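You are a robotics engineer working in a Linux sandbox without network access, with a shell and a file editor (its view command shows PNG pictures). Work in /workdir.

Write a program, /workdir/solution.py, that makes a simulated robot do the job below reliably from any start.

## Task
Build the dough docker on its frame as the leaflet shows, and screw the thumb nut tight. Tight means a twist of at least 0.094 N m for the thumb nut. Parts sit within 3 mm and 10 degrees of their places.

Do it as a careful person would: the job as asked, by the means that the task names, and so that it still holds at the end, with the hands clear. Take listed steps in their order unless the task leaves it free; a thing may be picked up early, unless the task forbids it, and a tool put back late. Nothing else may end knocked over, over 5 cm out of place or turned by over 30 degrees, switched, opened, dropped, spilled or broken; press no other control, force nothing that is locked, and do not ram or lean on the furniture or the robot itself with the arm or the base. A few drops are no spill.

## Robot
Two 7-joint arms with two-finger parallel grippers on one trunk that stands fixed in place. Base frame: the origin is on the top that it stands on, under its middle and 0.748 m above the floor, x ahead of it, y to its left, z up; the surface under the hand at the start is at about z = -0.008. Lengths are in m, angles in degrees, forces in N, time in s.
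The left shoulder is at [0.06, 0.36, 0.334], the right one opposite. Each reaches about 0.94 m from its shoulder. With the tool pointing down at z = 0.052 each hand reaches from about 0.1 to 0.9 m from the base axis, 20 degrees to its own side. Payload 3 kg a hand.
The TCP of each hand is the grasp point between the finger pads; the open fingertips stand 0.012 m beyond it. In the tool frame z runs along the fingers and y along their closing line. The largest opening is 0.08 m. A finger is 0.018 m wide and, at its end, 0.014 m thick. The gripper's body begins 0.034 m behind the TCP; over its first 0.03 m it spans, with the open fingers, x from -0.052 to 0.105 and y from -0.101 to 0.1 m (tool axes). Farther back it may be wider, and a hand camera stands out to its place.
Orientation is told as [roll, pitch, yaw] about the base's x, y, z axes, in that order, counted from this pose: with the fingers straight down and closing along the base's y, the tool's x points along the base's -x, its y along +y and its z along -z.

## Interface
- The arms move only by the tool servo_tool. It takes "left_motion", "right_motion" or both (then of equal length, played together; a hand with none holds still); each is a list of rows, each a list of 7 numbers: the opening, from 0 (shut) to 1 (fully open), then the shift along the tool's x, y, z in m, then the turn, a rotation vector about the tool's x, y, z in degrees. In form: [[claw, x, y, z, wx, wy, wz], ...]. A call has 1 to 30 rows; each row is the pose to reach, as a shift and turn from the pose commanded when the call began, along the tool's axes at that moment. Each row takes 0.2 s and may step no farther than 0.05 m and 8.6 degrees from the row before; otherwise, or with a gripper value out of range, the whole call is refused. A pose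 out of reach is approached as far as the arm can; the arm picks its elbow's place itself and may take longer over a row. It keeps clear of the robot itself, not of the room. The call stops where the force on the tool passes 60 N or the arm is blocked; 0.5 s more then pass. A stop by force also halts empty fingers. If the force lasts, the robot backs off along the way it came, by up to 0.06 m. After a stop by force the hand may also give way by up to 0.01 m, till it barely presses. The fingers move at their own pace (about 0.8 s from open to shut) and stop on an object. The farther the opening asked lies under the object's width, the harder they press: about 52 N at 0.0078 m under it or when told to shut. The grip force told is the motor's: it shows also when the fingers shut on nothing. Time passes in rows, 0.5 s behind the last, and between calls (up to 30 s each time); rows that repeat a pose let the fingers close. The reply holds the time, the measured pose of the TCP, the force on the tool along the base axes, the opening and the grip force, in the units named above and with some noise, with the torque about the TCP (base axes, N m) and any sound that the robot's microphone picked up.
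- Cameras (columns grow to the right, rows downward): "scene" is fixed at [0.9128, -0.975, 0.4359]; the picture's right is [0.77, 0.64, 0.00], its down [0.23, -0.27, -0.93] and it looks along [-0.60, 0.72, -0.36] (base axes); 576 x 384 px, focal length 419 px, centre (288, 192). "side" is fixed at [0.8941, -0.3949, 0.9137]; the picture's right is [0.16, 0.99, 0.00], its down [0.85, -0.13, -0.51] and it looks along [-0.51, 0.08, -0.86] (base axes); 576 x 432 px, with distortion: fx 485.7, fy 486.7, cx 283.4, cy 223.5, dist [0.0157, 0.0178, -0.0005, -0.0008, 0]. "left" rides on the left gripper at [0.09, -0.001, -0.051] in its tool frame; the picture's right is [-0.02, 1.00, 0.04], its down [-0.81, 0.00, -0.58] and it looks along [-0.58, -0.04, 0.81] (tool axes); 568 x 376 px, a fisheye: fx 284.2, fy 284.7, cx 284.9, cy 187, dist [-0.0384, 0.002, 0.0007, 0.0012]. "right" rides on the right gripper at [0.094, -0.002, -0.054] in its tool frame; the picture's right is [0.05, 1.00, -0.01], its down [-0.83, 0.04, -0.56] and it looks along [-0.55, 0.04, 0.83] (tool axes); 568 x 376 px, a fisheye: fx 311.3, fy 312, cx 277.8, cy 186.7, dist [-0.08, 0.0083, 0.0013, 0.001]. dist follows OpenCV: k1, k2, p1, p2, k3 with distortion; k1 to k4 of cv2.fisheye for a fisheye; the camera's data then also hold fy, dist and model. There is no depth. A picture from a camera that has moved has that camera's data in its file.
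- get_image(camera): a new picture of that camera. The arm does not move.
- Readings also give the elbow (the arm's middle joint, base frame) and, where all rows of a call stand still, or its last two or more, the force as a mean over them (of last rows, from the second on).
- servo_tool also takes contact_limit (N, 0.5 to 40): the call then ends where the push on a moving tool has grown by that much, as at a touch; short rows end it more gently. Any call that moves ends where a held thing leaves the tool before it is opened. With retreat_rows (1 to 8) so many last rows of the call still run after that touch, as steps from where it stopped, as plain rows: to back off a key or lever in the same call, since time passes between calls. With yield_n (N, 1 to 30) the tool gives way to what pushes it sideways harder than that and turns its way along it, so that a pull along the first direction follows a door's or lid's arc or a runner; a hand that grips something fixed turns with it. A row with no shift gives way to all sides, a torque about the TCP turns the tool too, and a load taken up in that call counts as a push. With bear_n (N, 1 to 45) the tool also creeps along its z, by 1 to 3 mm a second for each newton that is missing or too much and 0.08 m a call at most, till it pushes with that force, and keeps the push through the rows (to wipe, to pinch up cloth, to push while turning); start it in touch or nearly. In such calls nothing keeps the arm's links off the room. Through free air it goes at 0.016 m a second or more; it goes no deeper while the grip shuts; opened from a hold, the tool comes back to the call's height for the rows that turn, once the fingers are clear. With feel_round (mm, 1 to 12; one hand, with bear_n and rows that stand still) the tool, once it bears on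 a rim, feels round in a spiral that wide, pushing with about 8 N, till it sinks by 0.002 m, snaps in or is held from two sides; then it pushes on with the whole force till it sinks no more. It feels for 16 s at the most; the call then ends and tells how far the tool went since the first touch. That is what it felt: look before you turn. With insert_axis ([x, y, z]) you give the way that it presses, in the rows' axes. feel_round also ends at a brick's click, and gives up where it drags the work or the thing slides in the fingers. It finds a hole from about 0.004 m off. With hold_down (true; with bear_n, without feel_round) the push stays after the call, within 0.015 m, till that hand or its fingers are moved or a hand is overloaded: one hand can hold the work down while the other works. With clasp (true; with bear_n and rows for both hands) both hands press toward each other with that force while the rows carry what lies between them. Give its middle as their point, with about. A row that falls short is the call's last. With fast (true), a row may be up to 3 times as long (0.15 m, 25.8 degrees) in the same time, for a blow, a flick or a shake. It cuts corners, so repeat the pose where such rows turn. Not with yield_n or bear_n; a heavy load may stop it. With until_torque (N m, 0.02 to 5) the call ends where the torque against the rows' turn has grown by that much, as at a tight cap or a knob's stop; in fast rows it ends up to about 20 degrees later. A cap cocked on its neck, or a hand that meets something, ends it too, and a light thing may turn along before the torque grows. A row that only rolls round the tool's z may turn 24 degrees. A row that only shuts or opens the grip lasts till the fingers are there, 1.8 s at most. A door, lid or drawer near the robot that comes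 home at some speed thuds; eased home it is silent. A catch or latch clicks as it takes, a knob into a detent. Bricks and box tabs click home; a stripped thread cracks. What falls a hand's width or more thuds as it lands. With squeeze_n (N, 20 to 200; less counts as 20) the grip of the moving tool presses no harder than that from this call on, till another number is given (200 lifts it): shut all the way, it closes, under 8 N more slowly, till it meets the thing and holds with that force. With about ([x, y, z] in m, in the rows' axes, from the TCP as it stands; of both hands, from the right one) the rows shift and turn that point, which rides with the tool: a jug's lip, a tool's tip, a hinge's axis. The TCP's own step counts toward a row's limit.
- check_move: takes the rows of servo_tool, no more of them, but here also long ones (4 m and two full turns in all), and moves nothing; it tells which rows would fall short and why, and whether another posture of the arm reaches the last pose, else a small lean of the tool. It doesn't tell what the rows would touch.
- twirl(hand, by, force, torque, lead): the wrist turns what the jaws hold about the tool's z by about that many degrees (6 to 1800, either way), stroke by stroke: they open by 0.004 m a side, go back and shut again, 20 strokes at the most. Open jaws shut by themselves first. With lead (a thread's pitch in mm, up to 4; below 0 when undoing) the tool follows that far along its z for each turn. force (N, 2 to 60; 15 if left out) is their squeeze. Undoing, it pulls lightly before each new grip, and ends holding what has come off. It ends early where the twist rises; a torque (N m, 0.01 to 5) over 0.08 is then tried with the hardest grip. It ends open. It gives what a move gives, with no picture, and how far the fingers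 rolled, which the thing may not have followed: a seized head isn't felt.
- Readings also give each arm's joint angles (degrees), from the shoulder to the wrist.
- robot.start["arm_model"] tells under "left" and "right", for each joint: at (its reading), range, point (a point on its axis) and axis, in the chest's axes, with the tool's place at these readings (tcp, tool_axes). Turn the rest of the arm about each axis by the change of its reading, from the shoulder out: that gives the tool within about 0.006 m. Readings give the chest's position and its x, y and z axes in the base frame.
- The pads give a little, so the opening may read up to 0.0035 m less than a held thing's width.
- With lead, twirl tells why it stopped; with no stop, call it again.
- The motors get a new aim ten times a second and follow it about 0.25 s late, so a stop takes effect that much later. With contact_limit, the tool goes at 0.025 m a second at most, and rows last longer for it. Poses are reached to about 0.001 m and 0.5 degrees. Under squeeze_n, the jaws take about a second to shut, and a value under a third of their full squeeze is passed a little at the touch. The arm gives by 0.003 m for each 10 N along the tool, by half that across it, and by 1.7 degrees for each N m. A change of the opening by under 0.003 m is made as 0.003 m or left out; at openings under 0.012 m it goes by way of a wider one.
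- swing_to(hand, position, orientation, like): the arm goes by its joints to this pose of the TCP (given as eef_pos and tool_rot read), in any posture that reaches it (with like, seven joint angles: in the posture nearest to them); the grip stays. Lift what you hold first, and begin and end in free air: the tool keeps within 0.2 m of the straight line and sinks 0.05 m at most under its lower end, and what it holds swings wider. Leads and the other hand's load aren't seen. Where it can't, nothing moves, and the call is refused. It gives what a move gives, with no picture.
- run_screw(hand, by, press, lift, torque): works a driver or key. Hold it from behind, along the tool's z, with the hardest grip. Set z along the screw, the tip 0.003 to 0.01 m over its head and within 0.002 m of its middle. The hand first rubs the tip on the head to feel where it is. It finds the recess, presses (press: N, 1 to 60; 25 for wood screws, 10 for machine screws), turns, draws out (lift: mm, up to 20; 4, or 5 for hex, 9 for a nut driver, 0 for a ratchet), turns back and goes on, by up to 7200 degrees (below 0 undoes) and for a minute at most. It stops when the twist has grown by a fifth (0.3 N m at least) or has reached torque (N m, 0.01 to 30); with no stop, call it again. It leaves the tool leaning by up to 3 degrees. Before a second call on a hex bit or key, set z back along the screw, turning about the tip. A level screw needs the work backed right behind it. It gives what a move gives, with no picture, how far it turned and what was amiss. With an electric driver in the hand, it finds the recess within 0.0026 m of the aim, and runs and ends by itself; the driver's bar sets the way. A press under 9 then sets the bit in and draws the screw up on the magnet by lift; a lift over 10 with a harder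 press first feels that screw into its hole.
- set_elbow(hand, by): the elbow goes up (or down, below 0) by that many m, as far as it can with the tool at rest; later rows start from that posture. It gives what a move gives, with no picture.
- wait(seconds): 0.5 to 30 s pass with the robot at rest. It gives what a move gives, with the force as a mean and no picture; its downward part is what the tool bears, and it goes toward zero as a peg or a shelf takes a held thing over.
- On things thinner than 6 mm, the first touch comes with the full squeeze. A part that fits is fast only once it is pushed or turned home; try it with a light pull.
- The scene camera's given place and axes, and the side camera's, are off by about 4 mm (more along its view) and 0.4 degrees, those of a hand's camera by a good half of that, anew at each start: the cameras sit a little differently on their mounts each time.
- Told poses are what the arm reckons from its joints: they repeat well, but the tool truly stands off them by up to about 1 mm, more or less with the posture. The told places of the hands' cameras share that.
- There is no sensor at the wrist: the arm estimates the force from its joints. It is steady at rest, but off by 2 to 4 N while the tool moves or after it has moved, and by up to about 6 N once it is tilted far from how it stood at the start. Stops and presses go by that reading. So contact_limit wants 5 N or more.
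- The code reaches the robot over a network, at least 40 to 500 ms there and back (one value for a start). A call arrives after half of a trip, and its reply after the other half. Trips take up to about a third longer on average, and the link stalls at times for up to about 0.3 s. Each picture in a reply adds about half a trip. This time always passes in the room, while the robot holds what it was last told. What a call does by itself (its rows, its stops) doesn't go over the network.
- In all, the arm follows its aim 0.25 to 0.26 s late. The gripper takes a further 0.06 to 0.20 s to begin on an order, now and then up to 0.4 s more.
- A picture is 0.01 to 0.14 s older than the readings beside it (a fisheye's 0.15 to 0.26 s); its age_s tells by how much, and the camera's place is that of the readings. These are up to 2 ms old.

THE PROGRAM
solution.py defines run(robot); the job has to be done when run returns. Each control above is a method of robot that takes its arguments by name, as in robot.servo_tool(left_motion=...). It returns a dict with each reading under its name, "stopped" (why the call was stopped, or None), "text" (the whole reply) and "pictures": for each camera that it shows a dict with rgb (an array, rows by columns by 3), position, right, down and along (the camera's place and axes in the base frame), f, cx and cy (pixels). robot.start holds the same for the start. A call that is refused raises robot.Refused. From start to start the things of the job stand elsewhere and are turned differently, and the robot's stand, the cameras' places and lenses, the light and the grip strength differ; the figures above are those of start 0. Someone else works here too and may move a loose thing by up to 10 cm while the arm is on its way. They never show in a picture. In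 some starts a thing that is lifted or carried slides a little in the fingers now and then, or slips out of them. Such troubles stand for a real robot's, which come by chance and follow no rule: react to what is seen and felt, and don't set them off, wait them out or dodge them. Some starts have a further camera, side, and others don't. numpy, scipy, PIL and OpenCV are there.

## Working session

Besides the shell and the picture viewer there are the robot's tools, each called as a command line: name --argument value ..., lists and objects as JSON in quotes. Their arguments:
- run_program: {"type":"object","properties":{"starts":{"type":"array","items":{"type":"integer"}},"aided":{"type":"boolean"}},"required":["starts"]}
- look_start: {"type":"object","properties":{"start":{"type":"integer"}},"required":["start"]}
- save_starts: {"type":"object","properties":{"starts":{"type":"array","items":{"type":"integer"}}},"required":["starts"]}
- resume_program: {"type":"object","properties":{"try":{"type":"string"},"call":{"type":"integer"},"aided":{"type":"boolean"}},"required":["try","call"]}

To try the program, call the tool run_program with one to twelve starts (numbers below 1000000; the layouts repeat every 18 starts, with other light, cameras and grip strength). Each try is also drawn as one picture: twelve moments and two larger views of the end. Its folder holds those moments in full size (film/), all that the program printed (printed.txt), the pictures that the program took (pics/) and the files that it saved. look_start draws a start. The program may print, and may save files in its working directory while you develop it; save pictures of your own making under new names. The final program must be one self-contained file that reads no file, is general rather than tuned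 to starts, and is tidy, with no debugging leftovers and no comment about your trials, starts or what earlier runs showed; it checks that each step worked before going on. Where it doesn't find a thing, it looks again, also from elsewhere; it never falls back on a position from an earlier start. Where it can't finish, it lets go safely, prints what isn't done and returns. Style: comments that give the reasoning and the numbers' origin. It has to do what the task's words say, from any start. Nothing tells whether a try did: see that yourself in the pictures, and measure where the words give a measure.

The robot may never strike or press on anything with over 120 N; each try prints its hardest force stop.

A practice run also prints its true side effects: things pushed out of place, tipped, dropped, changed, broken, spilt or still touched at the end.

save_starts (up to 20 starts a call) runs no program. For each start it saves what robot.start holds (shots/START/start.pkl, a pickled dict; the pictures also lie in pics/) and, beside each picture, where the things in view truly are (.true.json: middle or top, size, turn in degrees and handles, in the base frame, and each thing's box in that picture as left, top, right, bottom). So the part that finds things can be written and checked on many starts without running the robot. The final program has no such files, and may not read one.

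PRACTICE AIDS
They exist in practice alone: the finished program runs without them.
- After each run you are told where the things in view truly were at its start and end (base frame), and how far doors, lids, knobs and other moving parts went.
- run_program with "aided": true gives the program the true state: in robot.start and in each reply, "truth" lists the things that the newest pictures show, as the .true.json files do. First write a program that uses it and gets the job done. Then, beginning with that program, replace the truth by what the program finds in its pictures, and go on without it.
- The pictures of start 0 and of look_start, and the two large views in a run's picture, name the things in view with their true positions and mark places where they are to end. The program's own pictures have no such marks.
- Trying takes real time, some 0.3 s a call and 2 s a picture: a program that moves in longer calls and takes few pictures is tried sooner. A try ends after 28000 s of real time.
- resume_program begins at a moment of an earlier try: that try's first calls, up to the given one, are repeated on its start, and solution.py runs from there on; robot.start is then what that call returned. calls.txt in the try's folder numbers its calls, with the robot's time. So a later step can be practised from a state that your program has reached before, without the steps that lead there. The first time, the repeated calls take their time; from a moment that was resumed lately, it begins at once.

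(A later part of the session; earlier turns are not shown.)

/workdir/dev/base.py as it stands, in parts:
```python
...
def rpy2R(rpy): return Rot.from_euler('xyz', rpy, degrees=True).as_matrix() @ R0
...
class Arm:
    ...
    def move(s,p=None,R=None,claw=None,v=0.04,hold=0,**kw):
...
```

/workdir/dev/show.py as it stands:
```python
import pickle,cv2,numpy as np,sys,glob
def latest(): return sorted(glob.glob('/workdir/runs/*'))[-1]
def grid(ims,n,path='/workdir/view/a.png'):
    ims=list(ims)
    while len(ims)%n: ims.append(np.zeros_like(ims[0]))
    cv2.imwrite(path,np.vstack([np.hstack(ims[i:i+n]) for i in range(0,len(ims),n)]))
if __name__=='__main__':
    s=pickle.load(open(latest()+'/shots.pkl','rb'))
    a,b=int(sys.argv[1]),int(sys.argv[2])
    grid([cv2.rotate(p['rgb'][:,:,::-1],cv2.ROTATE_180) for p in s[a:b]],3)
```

View /workdir/view/a.png

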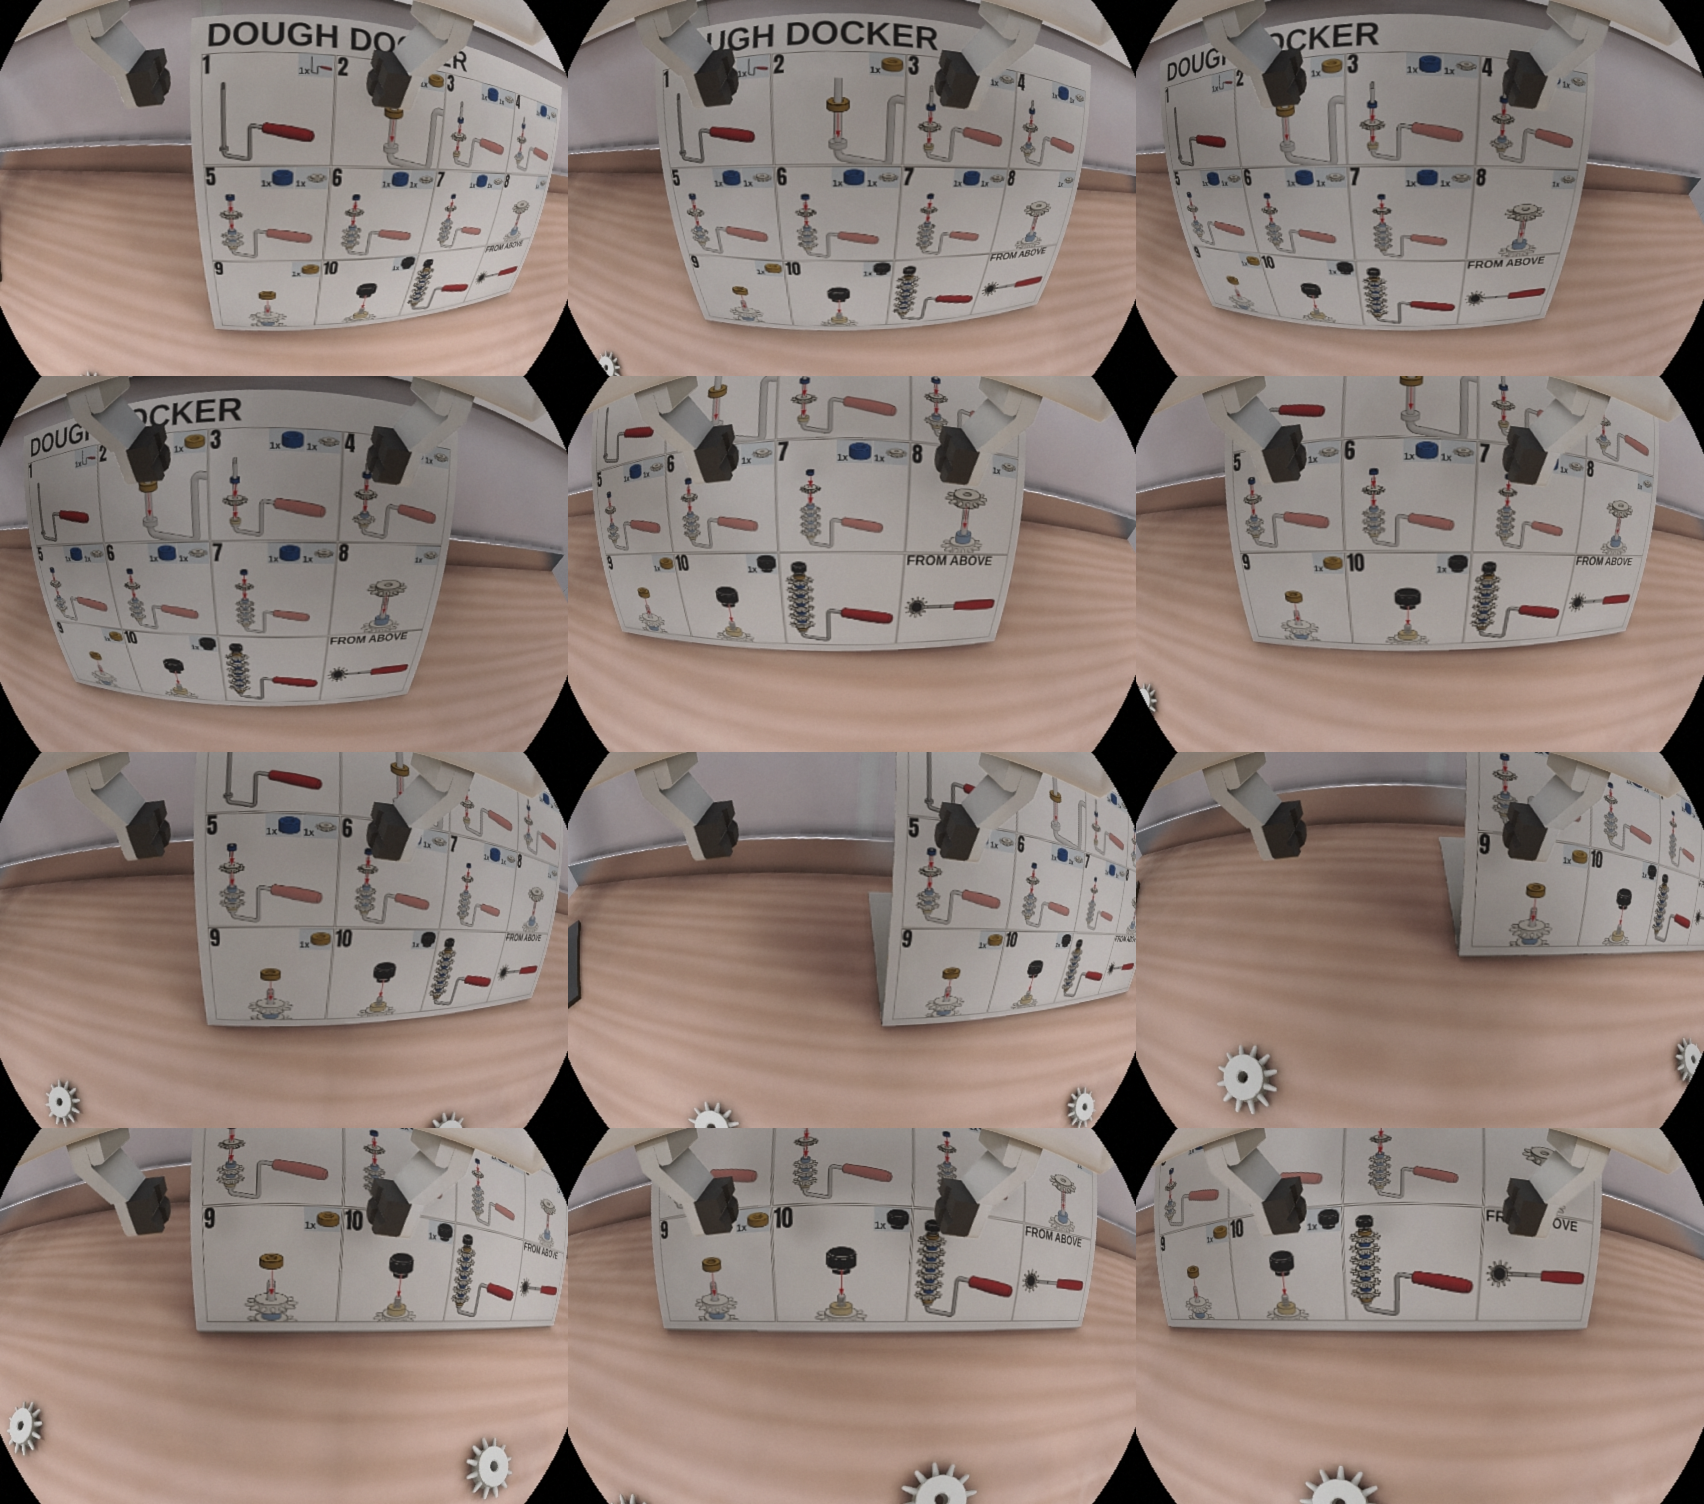

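View /workdir/runs/004_start0/film.png

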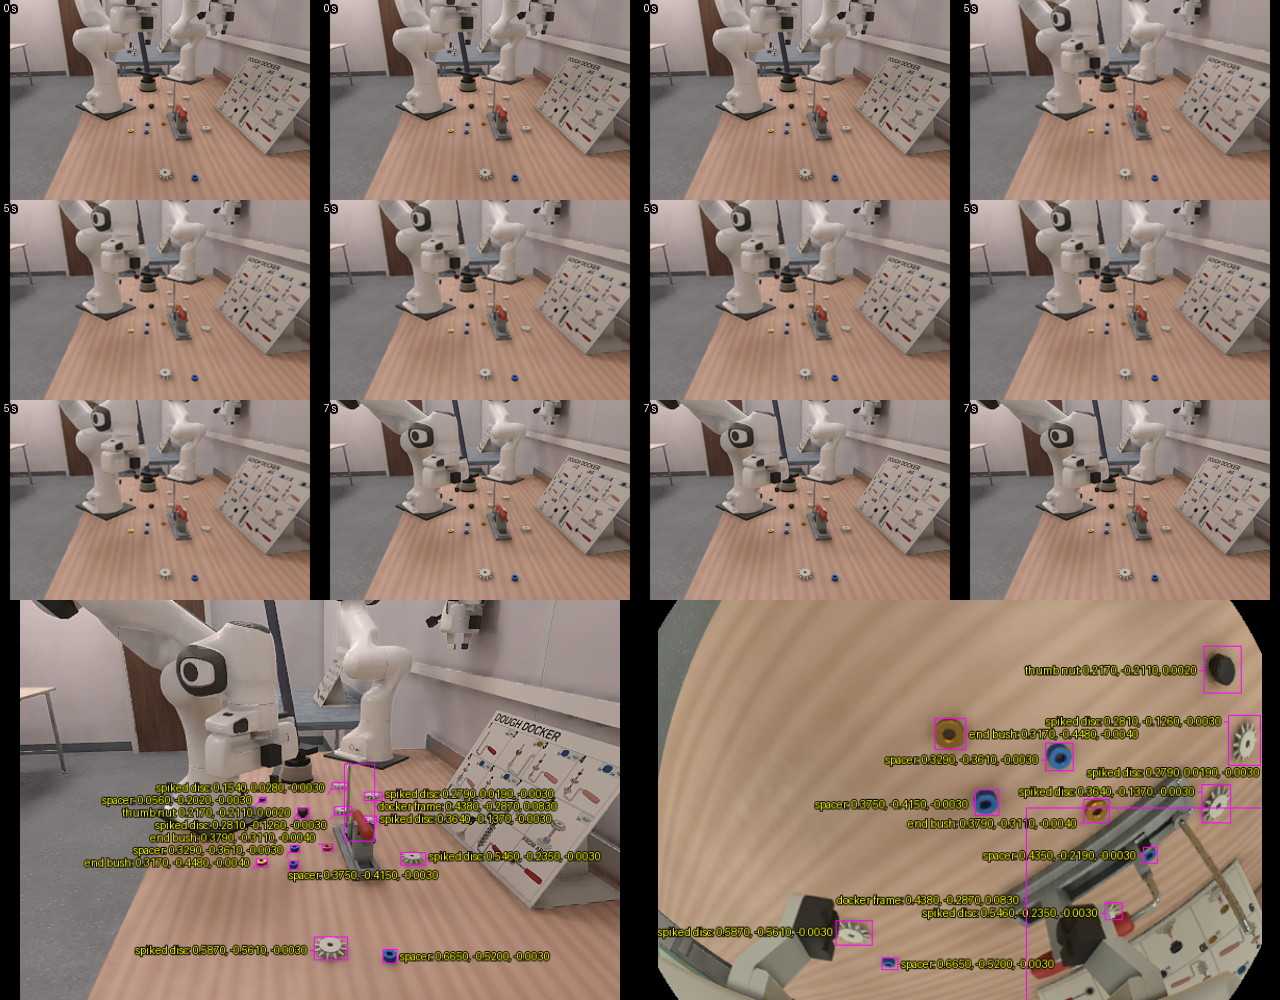

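View /workdir/view/side0.png

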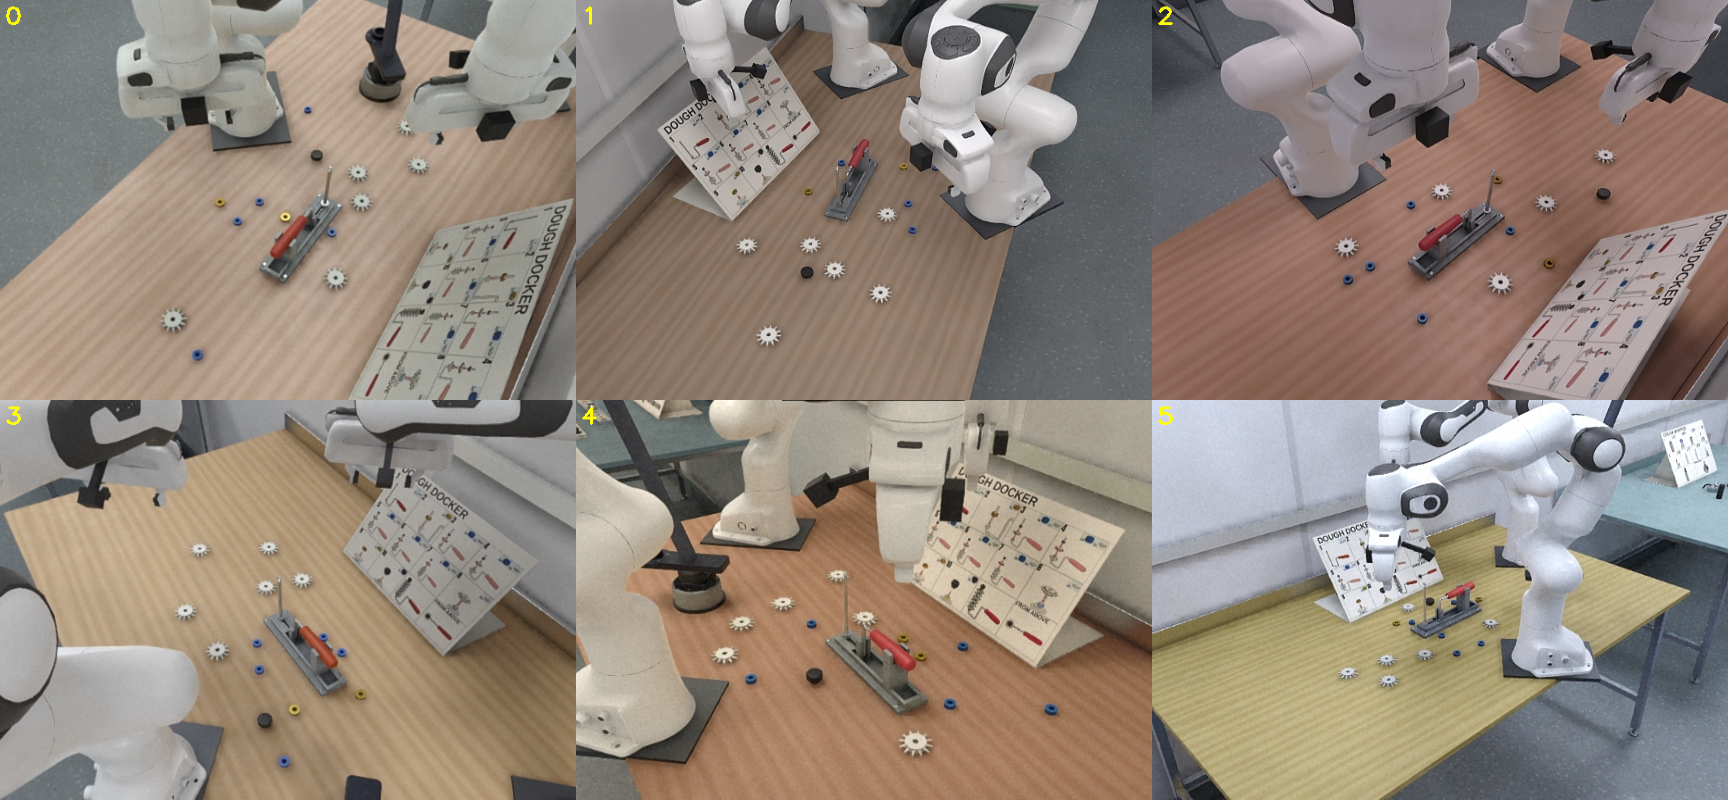

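View /workdir/view/side1.png

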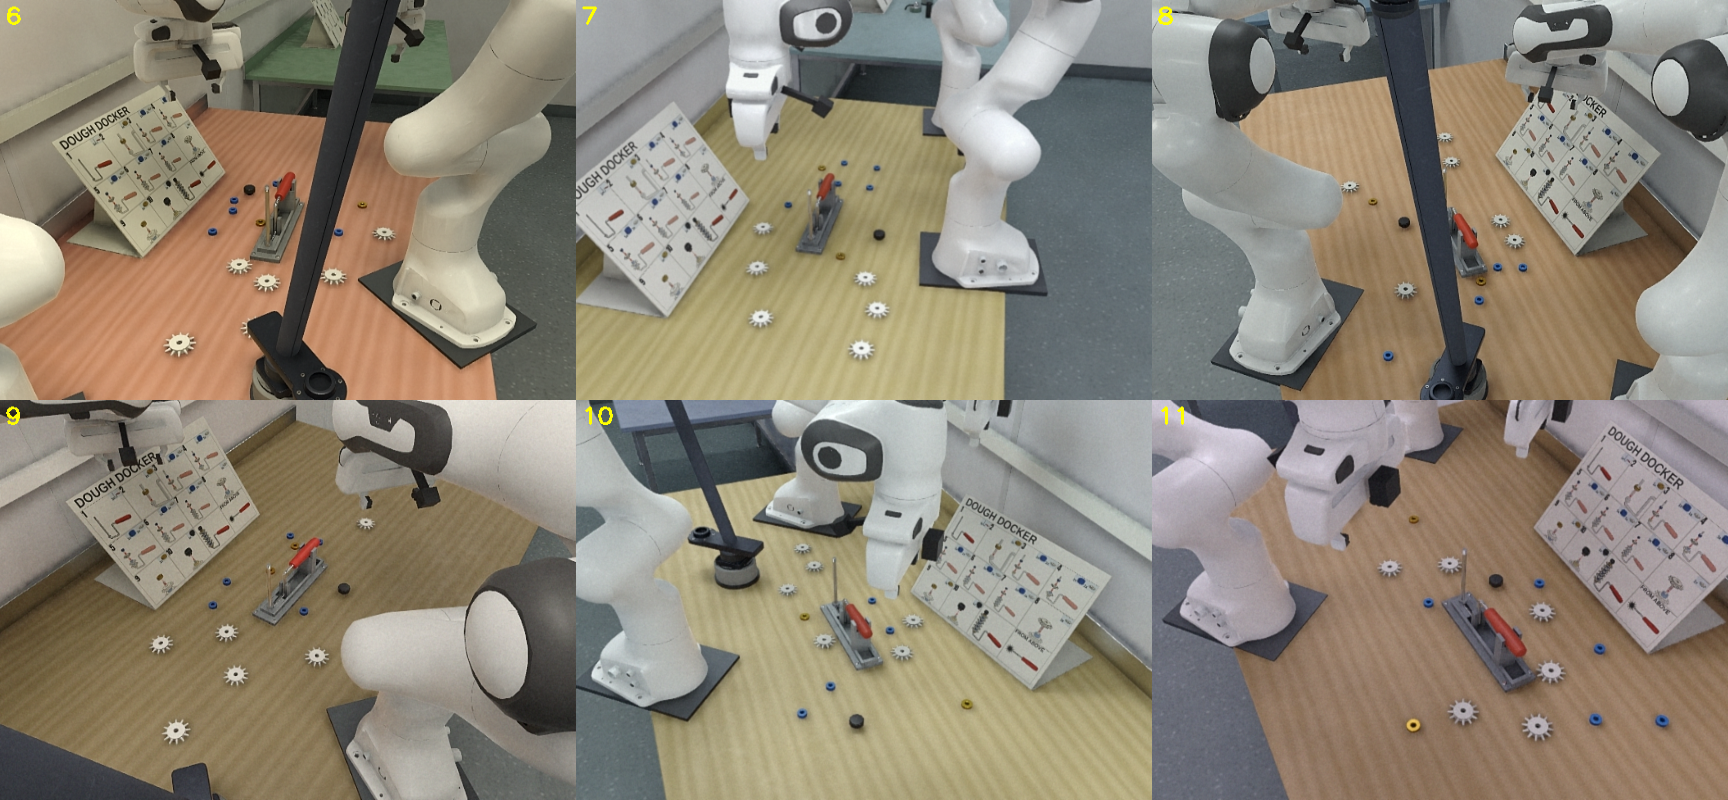

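```bash
cd /workdir; cat dev/base.py > solution.py; cat >> solution.py <<'E'
import time
def run(robot):
    L=Arm(robot,'left'); A=Arm(robot,'right')
    shots=[]
    def snap(c='right'):
        o=robot.get_image(camera=c); p=o['pictures'][c]; p['tcp']=A.last['right_eef_pos']; p['rot']=A.last['right_tool_rot']; shots.append(p)
        pickle.dump(shots,open('shots.pkl','wb')); return o
    for q in ((0.631,-0.223),(0.37,-0.274),(0.453,-0.346),(0.47,-0.128)):
        A.move([q[0],q[1],0.22],rpy2R([0,0,43]))
        A.move([q[0],q[1],0.04],hold=1); snap()
        A.move([q[0]+0.035,q[1]+0.035,0.03],hold=1); snap()
        A.move([q[0],q[1],0.03],hold=1)
        A.move([q[0],q[1],0.008],hold=1); snap()
        A.move([q[0],q[1],0.22])
    ax=np.array([0.285,-0.045])
    for d,z in ((-0.04,0.2),(0.04,0.2),(0,0.18),(0,0.16)):
        A.move([ax[0]+d,ax[1]+d,z],hold=1); o=snap()
    print(o.keys(),o['text'])
    A.move([*ax,0.22])
    A.move([*ax,0.2],rpy2R([0,0,-30]),hold=1); snap()
    A.move([0.33,-0.13,0.17],rpy2R([0,0,43]),hold=1); snap()
    A.move([0.33,-0.13,0.3],rpy2R([0,0,0]))
    for rows in ([[1,-0.9,0,0,0,0,0]],[[1,-0.1,0,0,0,0,0]],[[1,0.2,0.1,0,0,0,0],[1,0.33,0.13,0,0,0,0],[1,0.4,0.13,0,0,0,0]],[[1,0,-0.3,0,0,0,0],[1,0.05,-0.3,0.28,0,0,0]],[[1,0,0,0,0,0,90],[1,0,0,0,0,0,170]],[[1,-0.18,0.33,-0.1,0,0,0]]):
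        t=time.time(); o=robot.check_move(right_motion=rows); print(time.time()-t,o)
    print(A.last['text'])
E
```

```text
(no output)
```

run_program --starts '[10]' --aided true

```text
start 10: the program ran to its end; ended at 54 s after 56 calls; force stops 1, the hardest at 60 N; side effects: pricker frame tipped; picture: runs/005_start10/film.png
truly, at the start (base frame, m): end bush middle [0.631, -0.223, -0.005], turned -17.0 degrees; spiked disc middle [0.161, 0.105, -0.004], turned -129.0 degrees; spacer middle [0.423, -0.067, -0.004], turned -44.0 degrees; spiked disc middle [0.096, 0.172, -0.004], turned 131.0 degrees; spacer middle [0.349, -0.36, -0.004], turned -136.0 degrees; spiked disc middle [0.144, -0.01, -0.004], turned 174.0 degrees; spacer middle [0.348, 0.022, -0.004], turned -32.0 degrees; spiked disc middle [0.47, -0.128, -0.004], turned -13.0 degrees; spacer middle [0.388, 0.072, -0.004], turned 176.0 degrees; spiked disc middle [0.46, -0.018, -0.004], turned 10.0 degrees; spacer middle [0.37, -0.274, -0.004], turned 176.0 degrees; spiked disc middle [0.302, -0.152, -0.004], turned 44.0 degrees; end bush middle [0.226, -0.09, -0.005], turned -70.0 degrees; thumb nut middle [0.453, -0.346, 0.001], turned -22.0 degrees; leaflet middle [0.632, 0.048, 0.115], turned -36.0 degrees; docker frame middle [0.347, -0.112, 0.08], turned -47.0 degrees
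truly, at the end (base frame, m): end bush middle [0.631, -0.223, -0.005], turned -17.0 degrees; spiked disc middle [0.161, 0.105, -0.004], turned -129.0 degrees; spacer middle [0.423, -0.067, -0.004], turned -44.0 degrees; spiked disc middle [0.096, 0.172, -0.004], turned 131.0 degrees; spacer middle [0.349, -0.36, -0.004], turned -136.0 degrees; spiked disc middle [0.144, -0.01, -0.004], turned 174.0 degrees; spacer middle [0.348, 0.022, -0.004], turned -32.0 degrees; spiked disc middle [0.47, -0.128, -0.004], turned -13.0 degrees; spacer middle [0.388, 0.072, -0.004], turned 176.0 degrees; spiked disc middle [0.46, -0.018, -0.004], turned 10.0 degrees; spacer middle [0.37, -0.274, -0.004], turned 176.0 degrees; spiked disc middle [0.302, -0.152, -0.004], turned 44.0 degrees; end bush middle [0.226, -0.09, -0.005], turned -70.0 degrees; thumb nut middle [0.453, -0.346, 0.001], turned -22.0 degrees; docker frame middle [0.413, -0.163, 0.06], turned -15.0 degrees; leaflet middle [0.632, 0.048, 0.115], turned -36.0 degrees
name': 'spacer', 'centre': [0.349, -0.36, -0.004], 'size': [0.019, 0.018, 0.009], 'yaw': -136.0, 'tilt': 0, 'foot_top_z': [-0.009, 0.0]}, {'name': 'spiked disc', 'centre': [0.144, -0.01, -0.004], 'size': [0.049, 0.049, 0.01], 'yaw': 174.0, 'tilt': 0, 'foot_top_z': [-0.009, 0.001]}, {'name': 'spacer', 'centre': [0.348, 0.022, -0.004], 'size': [0.019, 0.018, 0.009], 'yaw': -32.0, 'tilt': 0, 'foot_top_z': [-0.009, 0.0]}, {'name': 'spiked disc', 'centre': [0.47, -0.128, -0.004], 'size': [0.049, 0.049, 0.01], 'yaw': -13.0, 'tilt': 0, 'foot_top_z': [-0.009, 0.001]}, {'name': 'spacer', 'centre': [0.388, 0.072, -0.004], 'size': [0.019, 0.018, 0.009], 'yaw': 176.0, 'tilt': 0, 'foot_top_z': [-0.009, 0.0]}, {'name': 'spiked disc', 'centre': [0.46, -0.018, -0.004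], 'size': [0.049, 0.049, 0.01], 'yaw': 10.0, 'tilt': 0, 'foot_top_z': [-0.009, 0.001]}, {'name': 'spacer', 'centre': [0.37, -0.274, -0.004], 'size': [0.019, 0.018, 0.009], 'yaw': 176.0, 'tilt': 0, 'foot_top_z': [-0.009, 0.0]}, {'name': 'spiked disc', 'centre': [0.302, -0.152, -0.004], 'size': [0.049, 0.049, 0.01], 'yaw': 44.0, 'tilt': 0, 'foot_top_z': [-0.009, 0.001]}, {'name': 'end bush', 'centre': [0.226, -0.09, -0.005], 'size': [0.022, 0.021, 0.007], 'yaw': -70.0, 'tilt': 0, 'foot_top_z': [-0.009, -0.002]}, {'name': 'thumb nut', 'centre': [0.453, -0.346, 0.001], 'size': [0.028, 0.028, 0.02], 'yaw': -22.0, 'tilt': 0, 'foot_top_z': [-0.009, 0.011]}, {'name': 'docker frame', 'centre': [0.413, -0.163, 0.06], 'size': [0.2, 0.024, 0.158], 'yaw': -15.0, 'tilt': 47, 'foot_top_z': [-0.062, 0.181]}, {'name': 'leaflet', 'centre': [0.632, 0.048, 0.115], 'size': [0.393, 0.18, 0.248], 'yaw': -36.0, 'tilt': 0, 'foot_top_z': [-0.009, 0.239]}], 'pictures': {}}
t: 53.3
left_eef_pos: [0.5129, 0.1991, 0.3972]
left_tool_rot: [0.0, 0.0, 0.0]
left_force: [0.8, 0.0, -0.6]
left_ft_torque: [-0.05, 0.07, -0.02]
left_grip_width: 0.08
left_finger_force: 0.1
left_joint angles: [10.9, -14.1, 7.9, 124.3, 2.0, 69.7, 17.9]
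left_elbow: [0.0598, 0.3479, 0.66]
right_eef_pos: [0.329, -0.1305, 0.2988]
right_tool_rot: [0.0, -0.3, -0.2]
right_force: [0.5, 0.2, -1.0]
right_ft_torque: [-0.05, 0.04, 0.12]
right_grip_width: 0.08
right_finger_force: 0.0
right_joint angles: [6.9, -38.7, 32.6, 154.8, 22.5, 60.8, 22.3]
right_elbow: [-0.088, -0.3332, 0.6238]
right joints allow a turn about the tool's z of: [120.0, -300.0]
chest position: [0.0, 0.0, 0.334]
chest axes: [[1.0, 0.0, 0.0], [0.0, 1.0, 0.0], [0.0, 0.0, 1.0]]
stops so far: 1, the hardest at 60 N
```

```bash
cd /workdir; python3 dev/show.py 0 18; grep -v "^right ->" $(ls -d runs/* | tail -1)/printed.txt | cut -c1-900
```

```text
dict_keys(['stopped', 'text', 'taken', 'truth', 'pictures']) taken
0.3506779670715332 {'stopped': None, 'text': 'right hand would fall short: row 1 (row 1: the arm is stretched; short by 0.417 m and 0.0 degrees; no clear posture reaches the last pose from here)', 'right hand would fall short': 'row 1 (row 1: the arm is stretched; short by 0.417 m and 0.0 degrees; no clear posture reaches the last pose from here)', 'truth': [{'name': 'end bush', 'centre': [0.631, -0.223, -0.005], 'size': [0.022, 0.021, 0.007], 'yaw': -17.0, 'tilt': 0, 'foot_top_z': [-0.009, -0.002]}, {'name': 'spiked disc', 'centre': [0.161, 0.105, -0.004], 'size': [0.049, 0.049, 0.01], 'yaw': -129.0, 'tilt': 0, 'foot_top_z': [-0.009, 0.001]}, {'name': 'spacer', 'centre': [0.423, -0.067, -0.004], 'size': [0.019, 0.018, 0.009], 'yaw': -44.0, 'tilt': 0, 'foot_top_z': [-0.009, 0.0]}, {'name': 'spiked disc', 'centre': [0.096, 0.172, -0.004], 'size': [0.049, 0.049, 0.01], 'yaw': 131.0, 'tilt'
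0.1277153491973877 {'stopped': None, 'text': 'every row is in reach', 'every row is in reach': '', 'truth': [{'name': 'end bush', 'centre': [0.631, -0.223, -0.005], 'size': [0.022, 0.021, 0.007], 'yaw': -17.0, 'tilt': 0, 'foot_top_z': [-0.009, -0.002]}, {'name': 'spiked disc', 'centre': [0.161, 0.105, -0.004], 'size': [0.049, 0.049, 0.01], 'yaw': -129.0, 'tilt': 0, 'foot_top_z': [-0.009, 0.001]}, {'name': 'spacer', 'centre': [0.423, -0.067, -0.004], 'size': [0.019, 0.018, 0.009], 'yaw': -44.0, 'tilt': 0, 'foot_top_z': [-0.009, 0.0]}, {'name': 'spiked disc', 'centre': [0.096, 0.172, -0.004], 'size': [0.049, 0.049, 0.01], 'yaw': 131.0, 'tilt': 0, 'foot_top_z': [-0.009, 0.001]}, {'name': 'spacer', 'centre': [0.349, -0.36, -0.004], 'size': [0.019, 0.018, 0.009], 'yaw': -136.0, 'tilt': 0, 'foot_top_z': [-0.009, 0.0]}, {'name': 'spiked disc', 'centre': [0.144, -0.01, -0.004], 'size': [0.049, 0
0.2776808738708496 {'stopped': None, 'text': "right hand would fall short: row 2, 3 (row 2: the arm would meet the robot's body; short by 0.089 m and 0.0 degrees; no clear posture reaches the last pose from here)", 'right hand would fall short': "row 2, 3 (row 2: the arm would meet the robot's body; short by 0.089 m and 0.0 degrees; no clear posture reaches the last pose from here)", 'truth': [{'name': 'end bush', 'centre': [0.631, -0.223, -0.005], 'size': [0.022, 0.021, 0.007], 'yaw': -17.0, 'tilt': 0, 'foot_top_z': [-0.009, -0.002]}, {'name': 'spiked disc', 'centre': [0.161, 0.105, -0.004], 'size': [0.049, 0.049, 0.01], 'yaw': -129.0, 'tilt': 0, 'foot_top_z': [-0.009, 0.001]}, {'name': 'spacer', 'centre': [0.423, -0.067, -0.004], 'size': [0.019, 0.018, 0.009], 'yaw': -44.0, 'tilt': 0, 'foot_top_z': [-0.009, 0.0]}, {'name': 'spiked disc', 'centre': [0.096, 0.172, -0.004], 'size': [0.049
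0.30268144607543945 {'stopped': None, 'text': 'right hand would fall short: row 2 (row 2: joint 2, 4 at its end (1 is at the shoulder); short by 0.143 m and 0.0 degrees; another posture of the arm reaches the last pose)', 'right hand would fall short': 'row 2 (row 2: joint 2, 4 at its end (1 is at the shoulder); short by 0.143 m and 0.0 degrees; another posture of the arm reaches the last pose)', 'truth': [{'name': 'end bush', 'centre': [0.631, -0.223, -0.005], 'size': [0.022, 0.021, 0.007], 'yaw': -17.0, 'tilt': 0, 'foot_top_z': [-0.009, -0.002]}, {'name': 'spiked disc', 'centre': [0.161, 0.105, -0.004], 'size': [0.049, 0.049, 0.01], 'yaw': -129.0, 'tilt': 0, 'foot_top_z': [-0.009, 0.001]}, {'name': 'spacer', 'centre': [0.423, -0.067, -0.004], 'size': [0.019, 0.018, 0.009], 'yaw': -44.0, 'tilt': 0, 'foot_top_z': [-0.009, 0.0]}, {'name': 'spiked disc', 'centre': [0.096, 0.172, -0.004], '
0.3152885437011719 {'stopped': None, 'text': "right hand would fall short: row 2 (row 2: the arm would meet the robot's body; short by 0.0 m and 43.0 degrees; another posture of the arm reaches the last pose)", 'right hand would fall short': "row 2 (row 2: the arm would meet the robot's body; short by 0.0 m and 43.0 degrees; another posture of the arm reaches the last pose)", 'truth': [{'name': 'end bush', 'centre': [0.631, -0.223, -0.005], 'size': [0.022, 0.021, 0.007], 'yaw': -17.0, 'tilt': 0, 'foot_top_z': [-0.009, -0.002]}, {'name': 'spiked disc', 'centre': [0.161, 0.105, -0.004], 'size': [0.049, 0.049, 0.01], 'yaw': -129.0, 'tilt': 0, 'foot_top_z': [-0.009, 0.001]}, {'name': 'spacer', 'centre': [0.423, -0.067, -0.004], 'size': [0.019, 0.018, 0.009], 'yaw': -44.0, 'tilt': 0, 'foot_top_z': [-0.009, 0.0]}, {'name': 'spiked disc', 'centre': [0.096, 0.172, -0.004], 'size': [0.049, 0.049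,
0.2499985694885254 {'stopped': None, 'text': 'right hand would fall short: row 1 (row 1: the arm would meet the other arm; short by 0.169 m and 0.0 degrees; no clear posture reaches the last pose from here)', 'right hand would fall short': 'row 1 (row 1: the arm would meet the other arm; short by 0.169 m and 0.0 degrees; no clear posture reaches the last pose from here)', 'truth': [{'name': 'end bush', 'centre': [0.631, -0.223, -0.005], 'size': [0.022, 0.021, 0.007], 'yaw': -17.0, 'tilt': 0, 'foot_top_z': [-0.009, -0.002]}, {'name': 'spiked disc', 'centre': [0.161, 0.105, -0.004], 'size': [0.049, 0.049, 0.01], 'yaw': -129.0, 'tilt': 0, 'foot_top_z': [-0.009, 0.001]}, {'name': 'spacer', 'centre': [0.423, -0.067, -0.004], 'size': [0.019, 0.018, 0.009], 'yaw': -44.0, 'tilt': 0, 'foot_top_z': [-0.009, 0.0]}, {'name': 'spiked disc', 'centre': [0.096, 0.172, -0.004], 'size': [0.049, 0.049, 0.0
t: 53.3
left_eef_pos: [0.5129, 0.1991, 0.3972]
left_tool_rot: [0.0, 0.0, 0.0]
left_force: [0.8, 0.0, -0.6]
left_ft_torque: [-0.05, 0.07, -0.02]
left_grip_width: 0.08
left_finger_force: 0.1
left_joint angles: [10.9, -14.1, 7.9, 124.3, 2.0, 69.7, 17.9]
left_elbow: [0.0598, 0.3479, 0.66]
right_eef_pos: [0.329, -0.1305, 0.2988]
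right_tool_rot: [0.0, -0.3, -0.2]
right_force: [0.5, 0.2, -1.0]
right_ft_torque: [-0.05, 0.04, 0.12]
right_grip_width: 0.08
right_finger_force: 0.0
right_joint angles: [6.9, -38.7, 32.6, 154.8, 22.5, 60.8, 22.3]
right_elbow: [-0.088, -0.3332, 0.6238]
right joints allow a turn about the tool's z of: [120.0, -300.0]
chest position: [0.0, 0.0, 0.334]
chest axes: [[1.0, 0.0, 0.0], [0.0, 1.0, 0.0], [0.0, 0.0, 1.0]]
stops so far: 1, the hardest at 60 N
```

```bash
cd /workdir; grep "^right ->" $(ls -d runs/* | tail -1)/printed.txt | cut -c1-260 | tail -16
```

```text
right -> [ 0.453 -0.346  0.008] [ 0.  0. 43.] got [0.4531, -0.3464, 0.0077] [0.0, 0.0, 42.9] F [0.4, 0.8, 0.2] T [-0.04, 0.03, 0.22] w 0.08 0.0 stop None t 26.5 []
right -> [ 0.453 -0.346  0.22 ] [ 0.  0. 43.] got [0.4528, -0.3458, 0.2204] [0.0, 0.0, 42.9] F [-0.2, 0.5, -0.7] T [-0.02, -0.18, 0.01] w 0.08 0.0 stop None t 28.6 []
right -> [ 0.47  -0.128  0.22 ] [ 0.  0. 43.] got [0.4695, -0.1279, 0.2199] [0.0, 0.1, 42.9] F [0.2, 0.1, 0.1] T [0.04, -0.12, 0.1] w 0.08 0.0 stop None t 30.5 []
right -> [ 0.47  -0.128  0.04 ] [ 0.  0. 43.] got [0.4697, -0.1283, 0.0398] [0.0, 0.1, 42.9] F [1.0, 0.0, -1.1] T [0.05, 0.08, 0.22] w 0.08 0.2 stop None t 32.4 []
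right -> [ 0.505 -0.093  0.03 ] [ 0.  0. 43.] got [0.4769, -0.1216, 0.0384] [0.1, 0.5, 42.9] F [-0.4, -1.0, 3.2] T [-0.17, 0.26, 0.21] w 0.08 0.2 stop stopped in row 2 (right hand): the force on the tool passed its limit at 60 N (the readings are from after th
right -> [ 0.47  -0.128  0.03 ] [ 0.1  0.5 42.9] got [0.4696, -0.1281, 0.031] [0.2, 1.2, 43.0] F [-0.4, -0.3, 5.1] T [-0.08, 0.35, 0.19] w 0.08 0.0 stop None t 34.8 []
right -> [ 0.47  -0.128  0.008] [ 0.1  0.5 42.9] got [0.4708, -0.134, 0.0131] [1.5, 1.7, 44.4] F [-2.8, -17.9, 20.7] T [0.25, 1.08, 1.27] w 0.08 0.0 stop None t 35.8 []
right -> [ 0.47  -0.128  0.22 ] [ 0.1  0.5 42.9] got [0.4688, -0.1282, 0.2198] [0.1, 0.4, 42.9] F [1.0, -1.1, -0.1] T [0.29, 0.05, 0.1] w 0.08 0.1 stop None t 37.9 []
right -> [ 0.245 -0.085  0.2  ] [ 0.1  0.5 42.9] got [0.2446, -0.0855, 0.1984] [0.1, 0.4, 42.9] F [-0.1, -0.2, 0.8] T [0.15, -0.13, 0.17] w 0.08 0.0 stop None t 39.9 []
right -> [ 0.325 -0.005  0.2  ] [ 0.1  0.5 42.9] got [0.3242, -0.0058, 0.1986] [0.1, 0.6, 43.0] F [-0.3, -0.6, 0.3] T [0.13, -0.13, 0.21] w 0.08 0.1 stop None t 41.5 []
right -> [ 0.285 -0.045  0.18 ] [ 0.1  0.5 42.9] got [0.2849, -0.0455, 0.179] [0.1, 0.4, 43.0] F [0.7, 1.2, 0.8] T [-0.04, 0.12, 0.18] w 0.08 0.1 stop None t 43.0 []
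right -> [ 0.285 -0.045  0.16 ] [ 0.1  0.5 42.9] got [0.2836, -0.0453, 0.1588] [0.1, 0.5, 43.0] F [0.9, 0.4, 0.5] T [0.06, 0.13, 0.33] w 0.08 0.1 stop None t 44.2 []
right -> [ 0.285 -0.045  0.22 ] [ 0.1  0.5 42.9] got [0.2844, -0.0451, 0.2191] [0.2, 0.4, 43.0] F [1.3, -0.8, 0.0] T [0.18, 0.02, 0.03] w 0.08 0.1 stop None t 45.4 []
right -> [ 0.285 -0.045  0.2  ] [  0.   0. -30.] got [0.2847, -0.0458, 0.1984] [0.0, 0.0, -30.1] F [1.8, -0.5, 0.8] T [0.1, 0.06, 0.25] w 0.08 0.1 stop None t 48.2 []
right -> [ 0.33 -0.13  0.17] [ 0.  0. 43.] got [0.3298, -0.1307, 0.1689] [0.1, -0.1, 43.0] F [0.5, 0.6, 1.4] T [-0.01, 0.12, 0.16] w 0.08 0.0 stop None t 51.3 []
right -> [ 0.33 -0.13  0.3 ] [0. 0. 0.] got [0.329, -0.1305, 0.2988] [0.0, -0.3, -0.2] F [0.5, 0.2, -1.0] T [-0.05, 0.04, 0.12] w 0.08 0.0 stop None t 53.3 []
```

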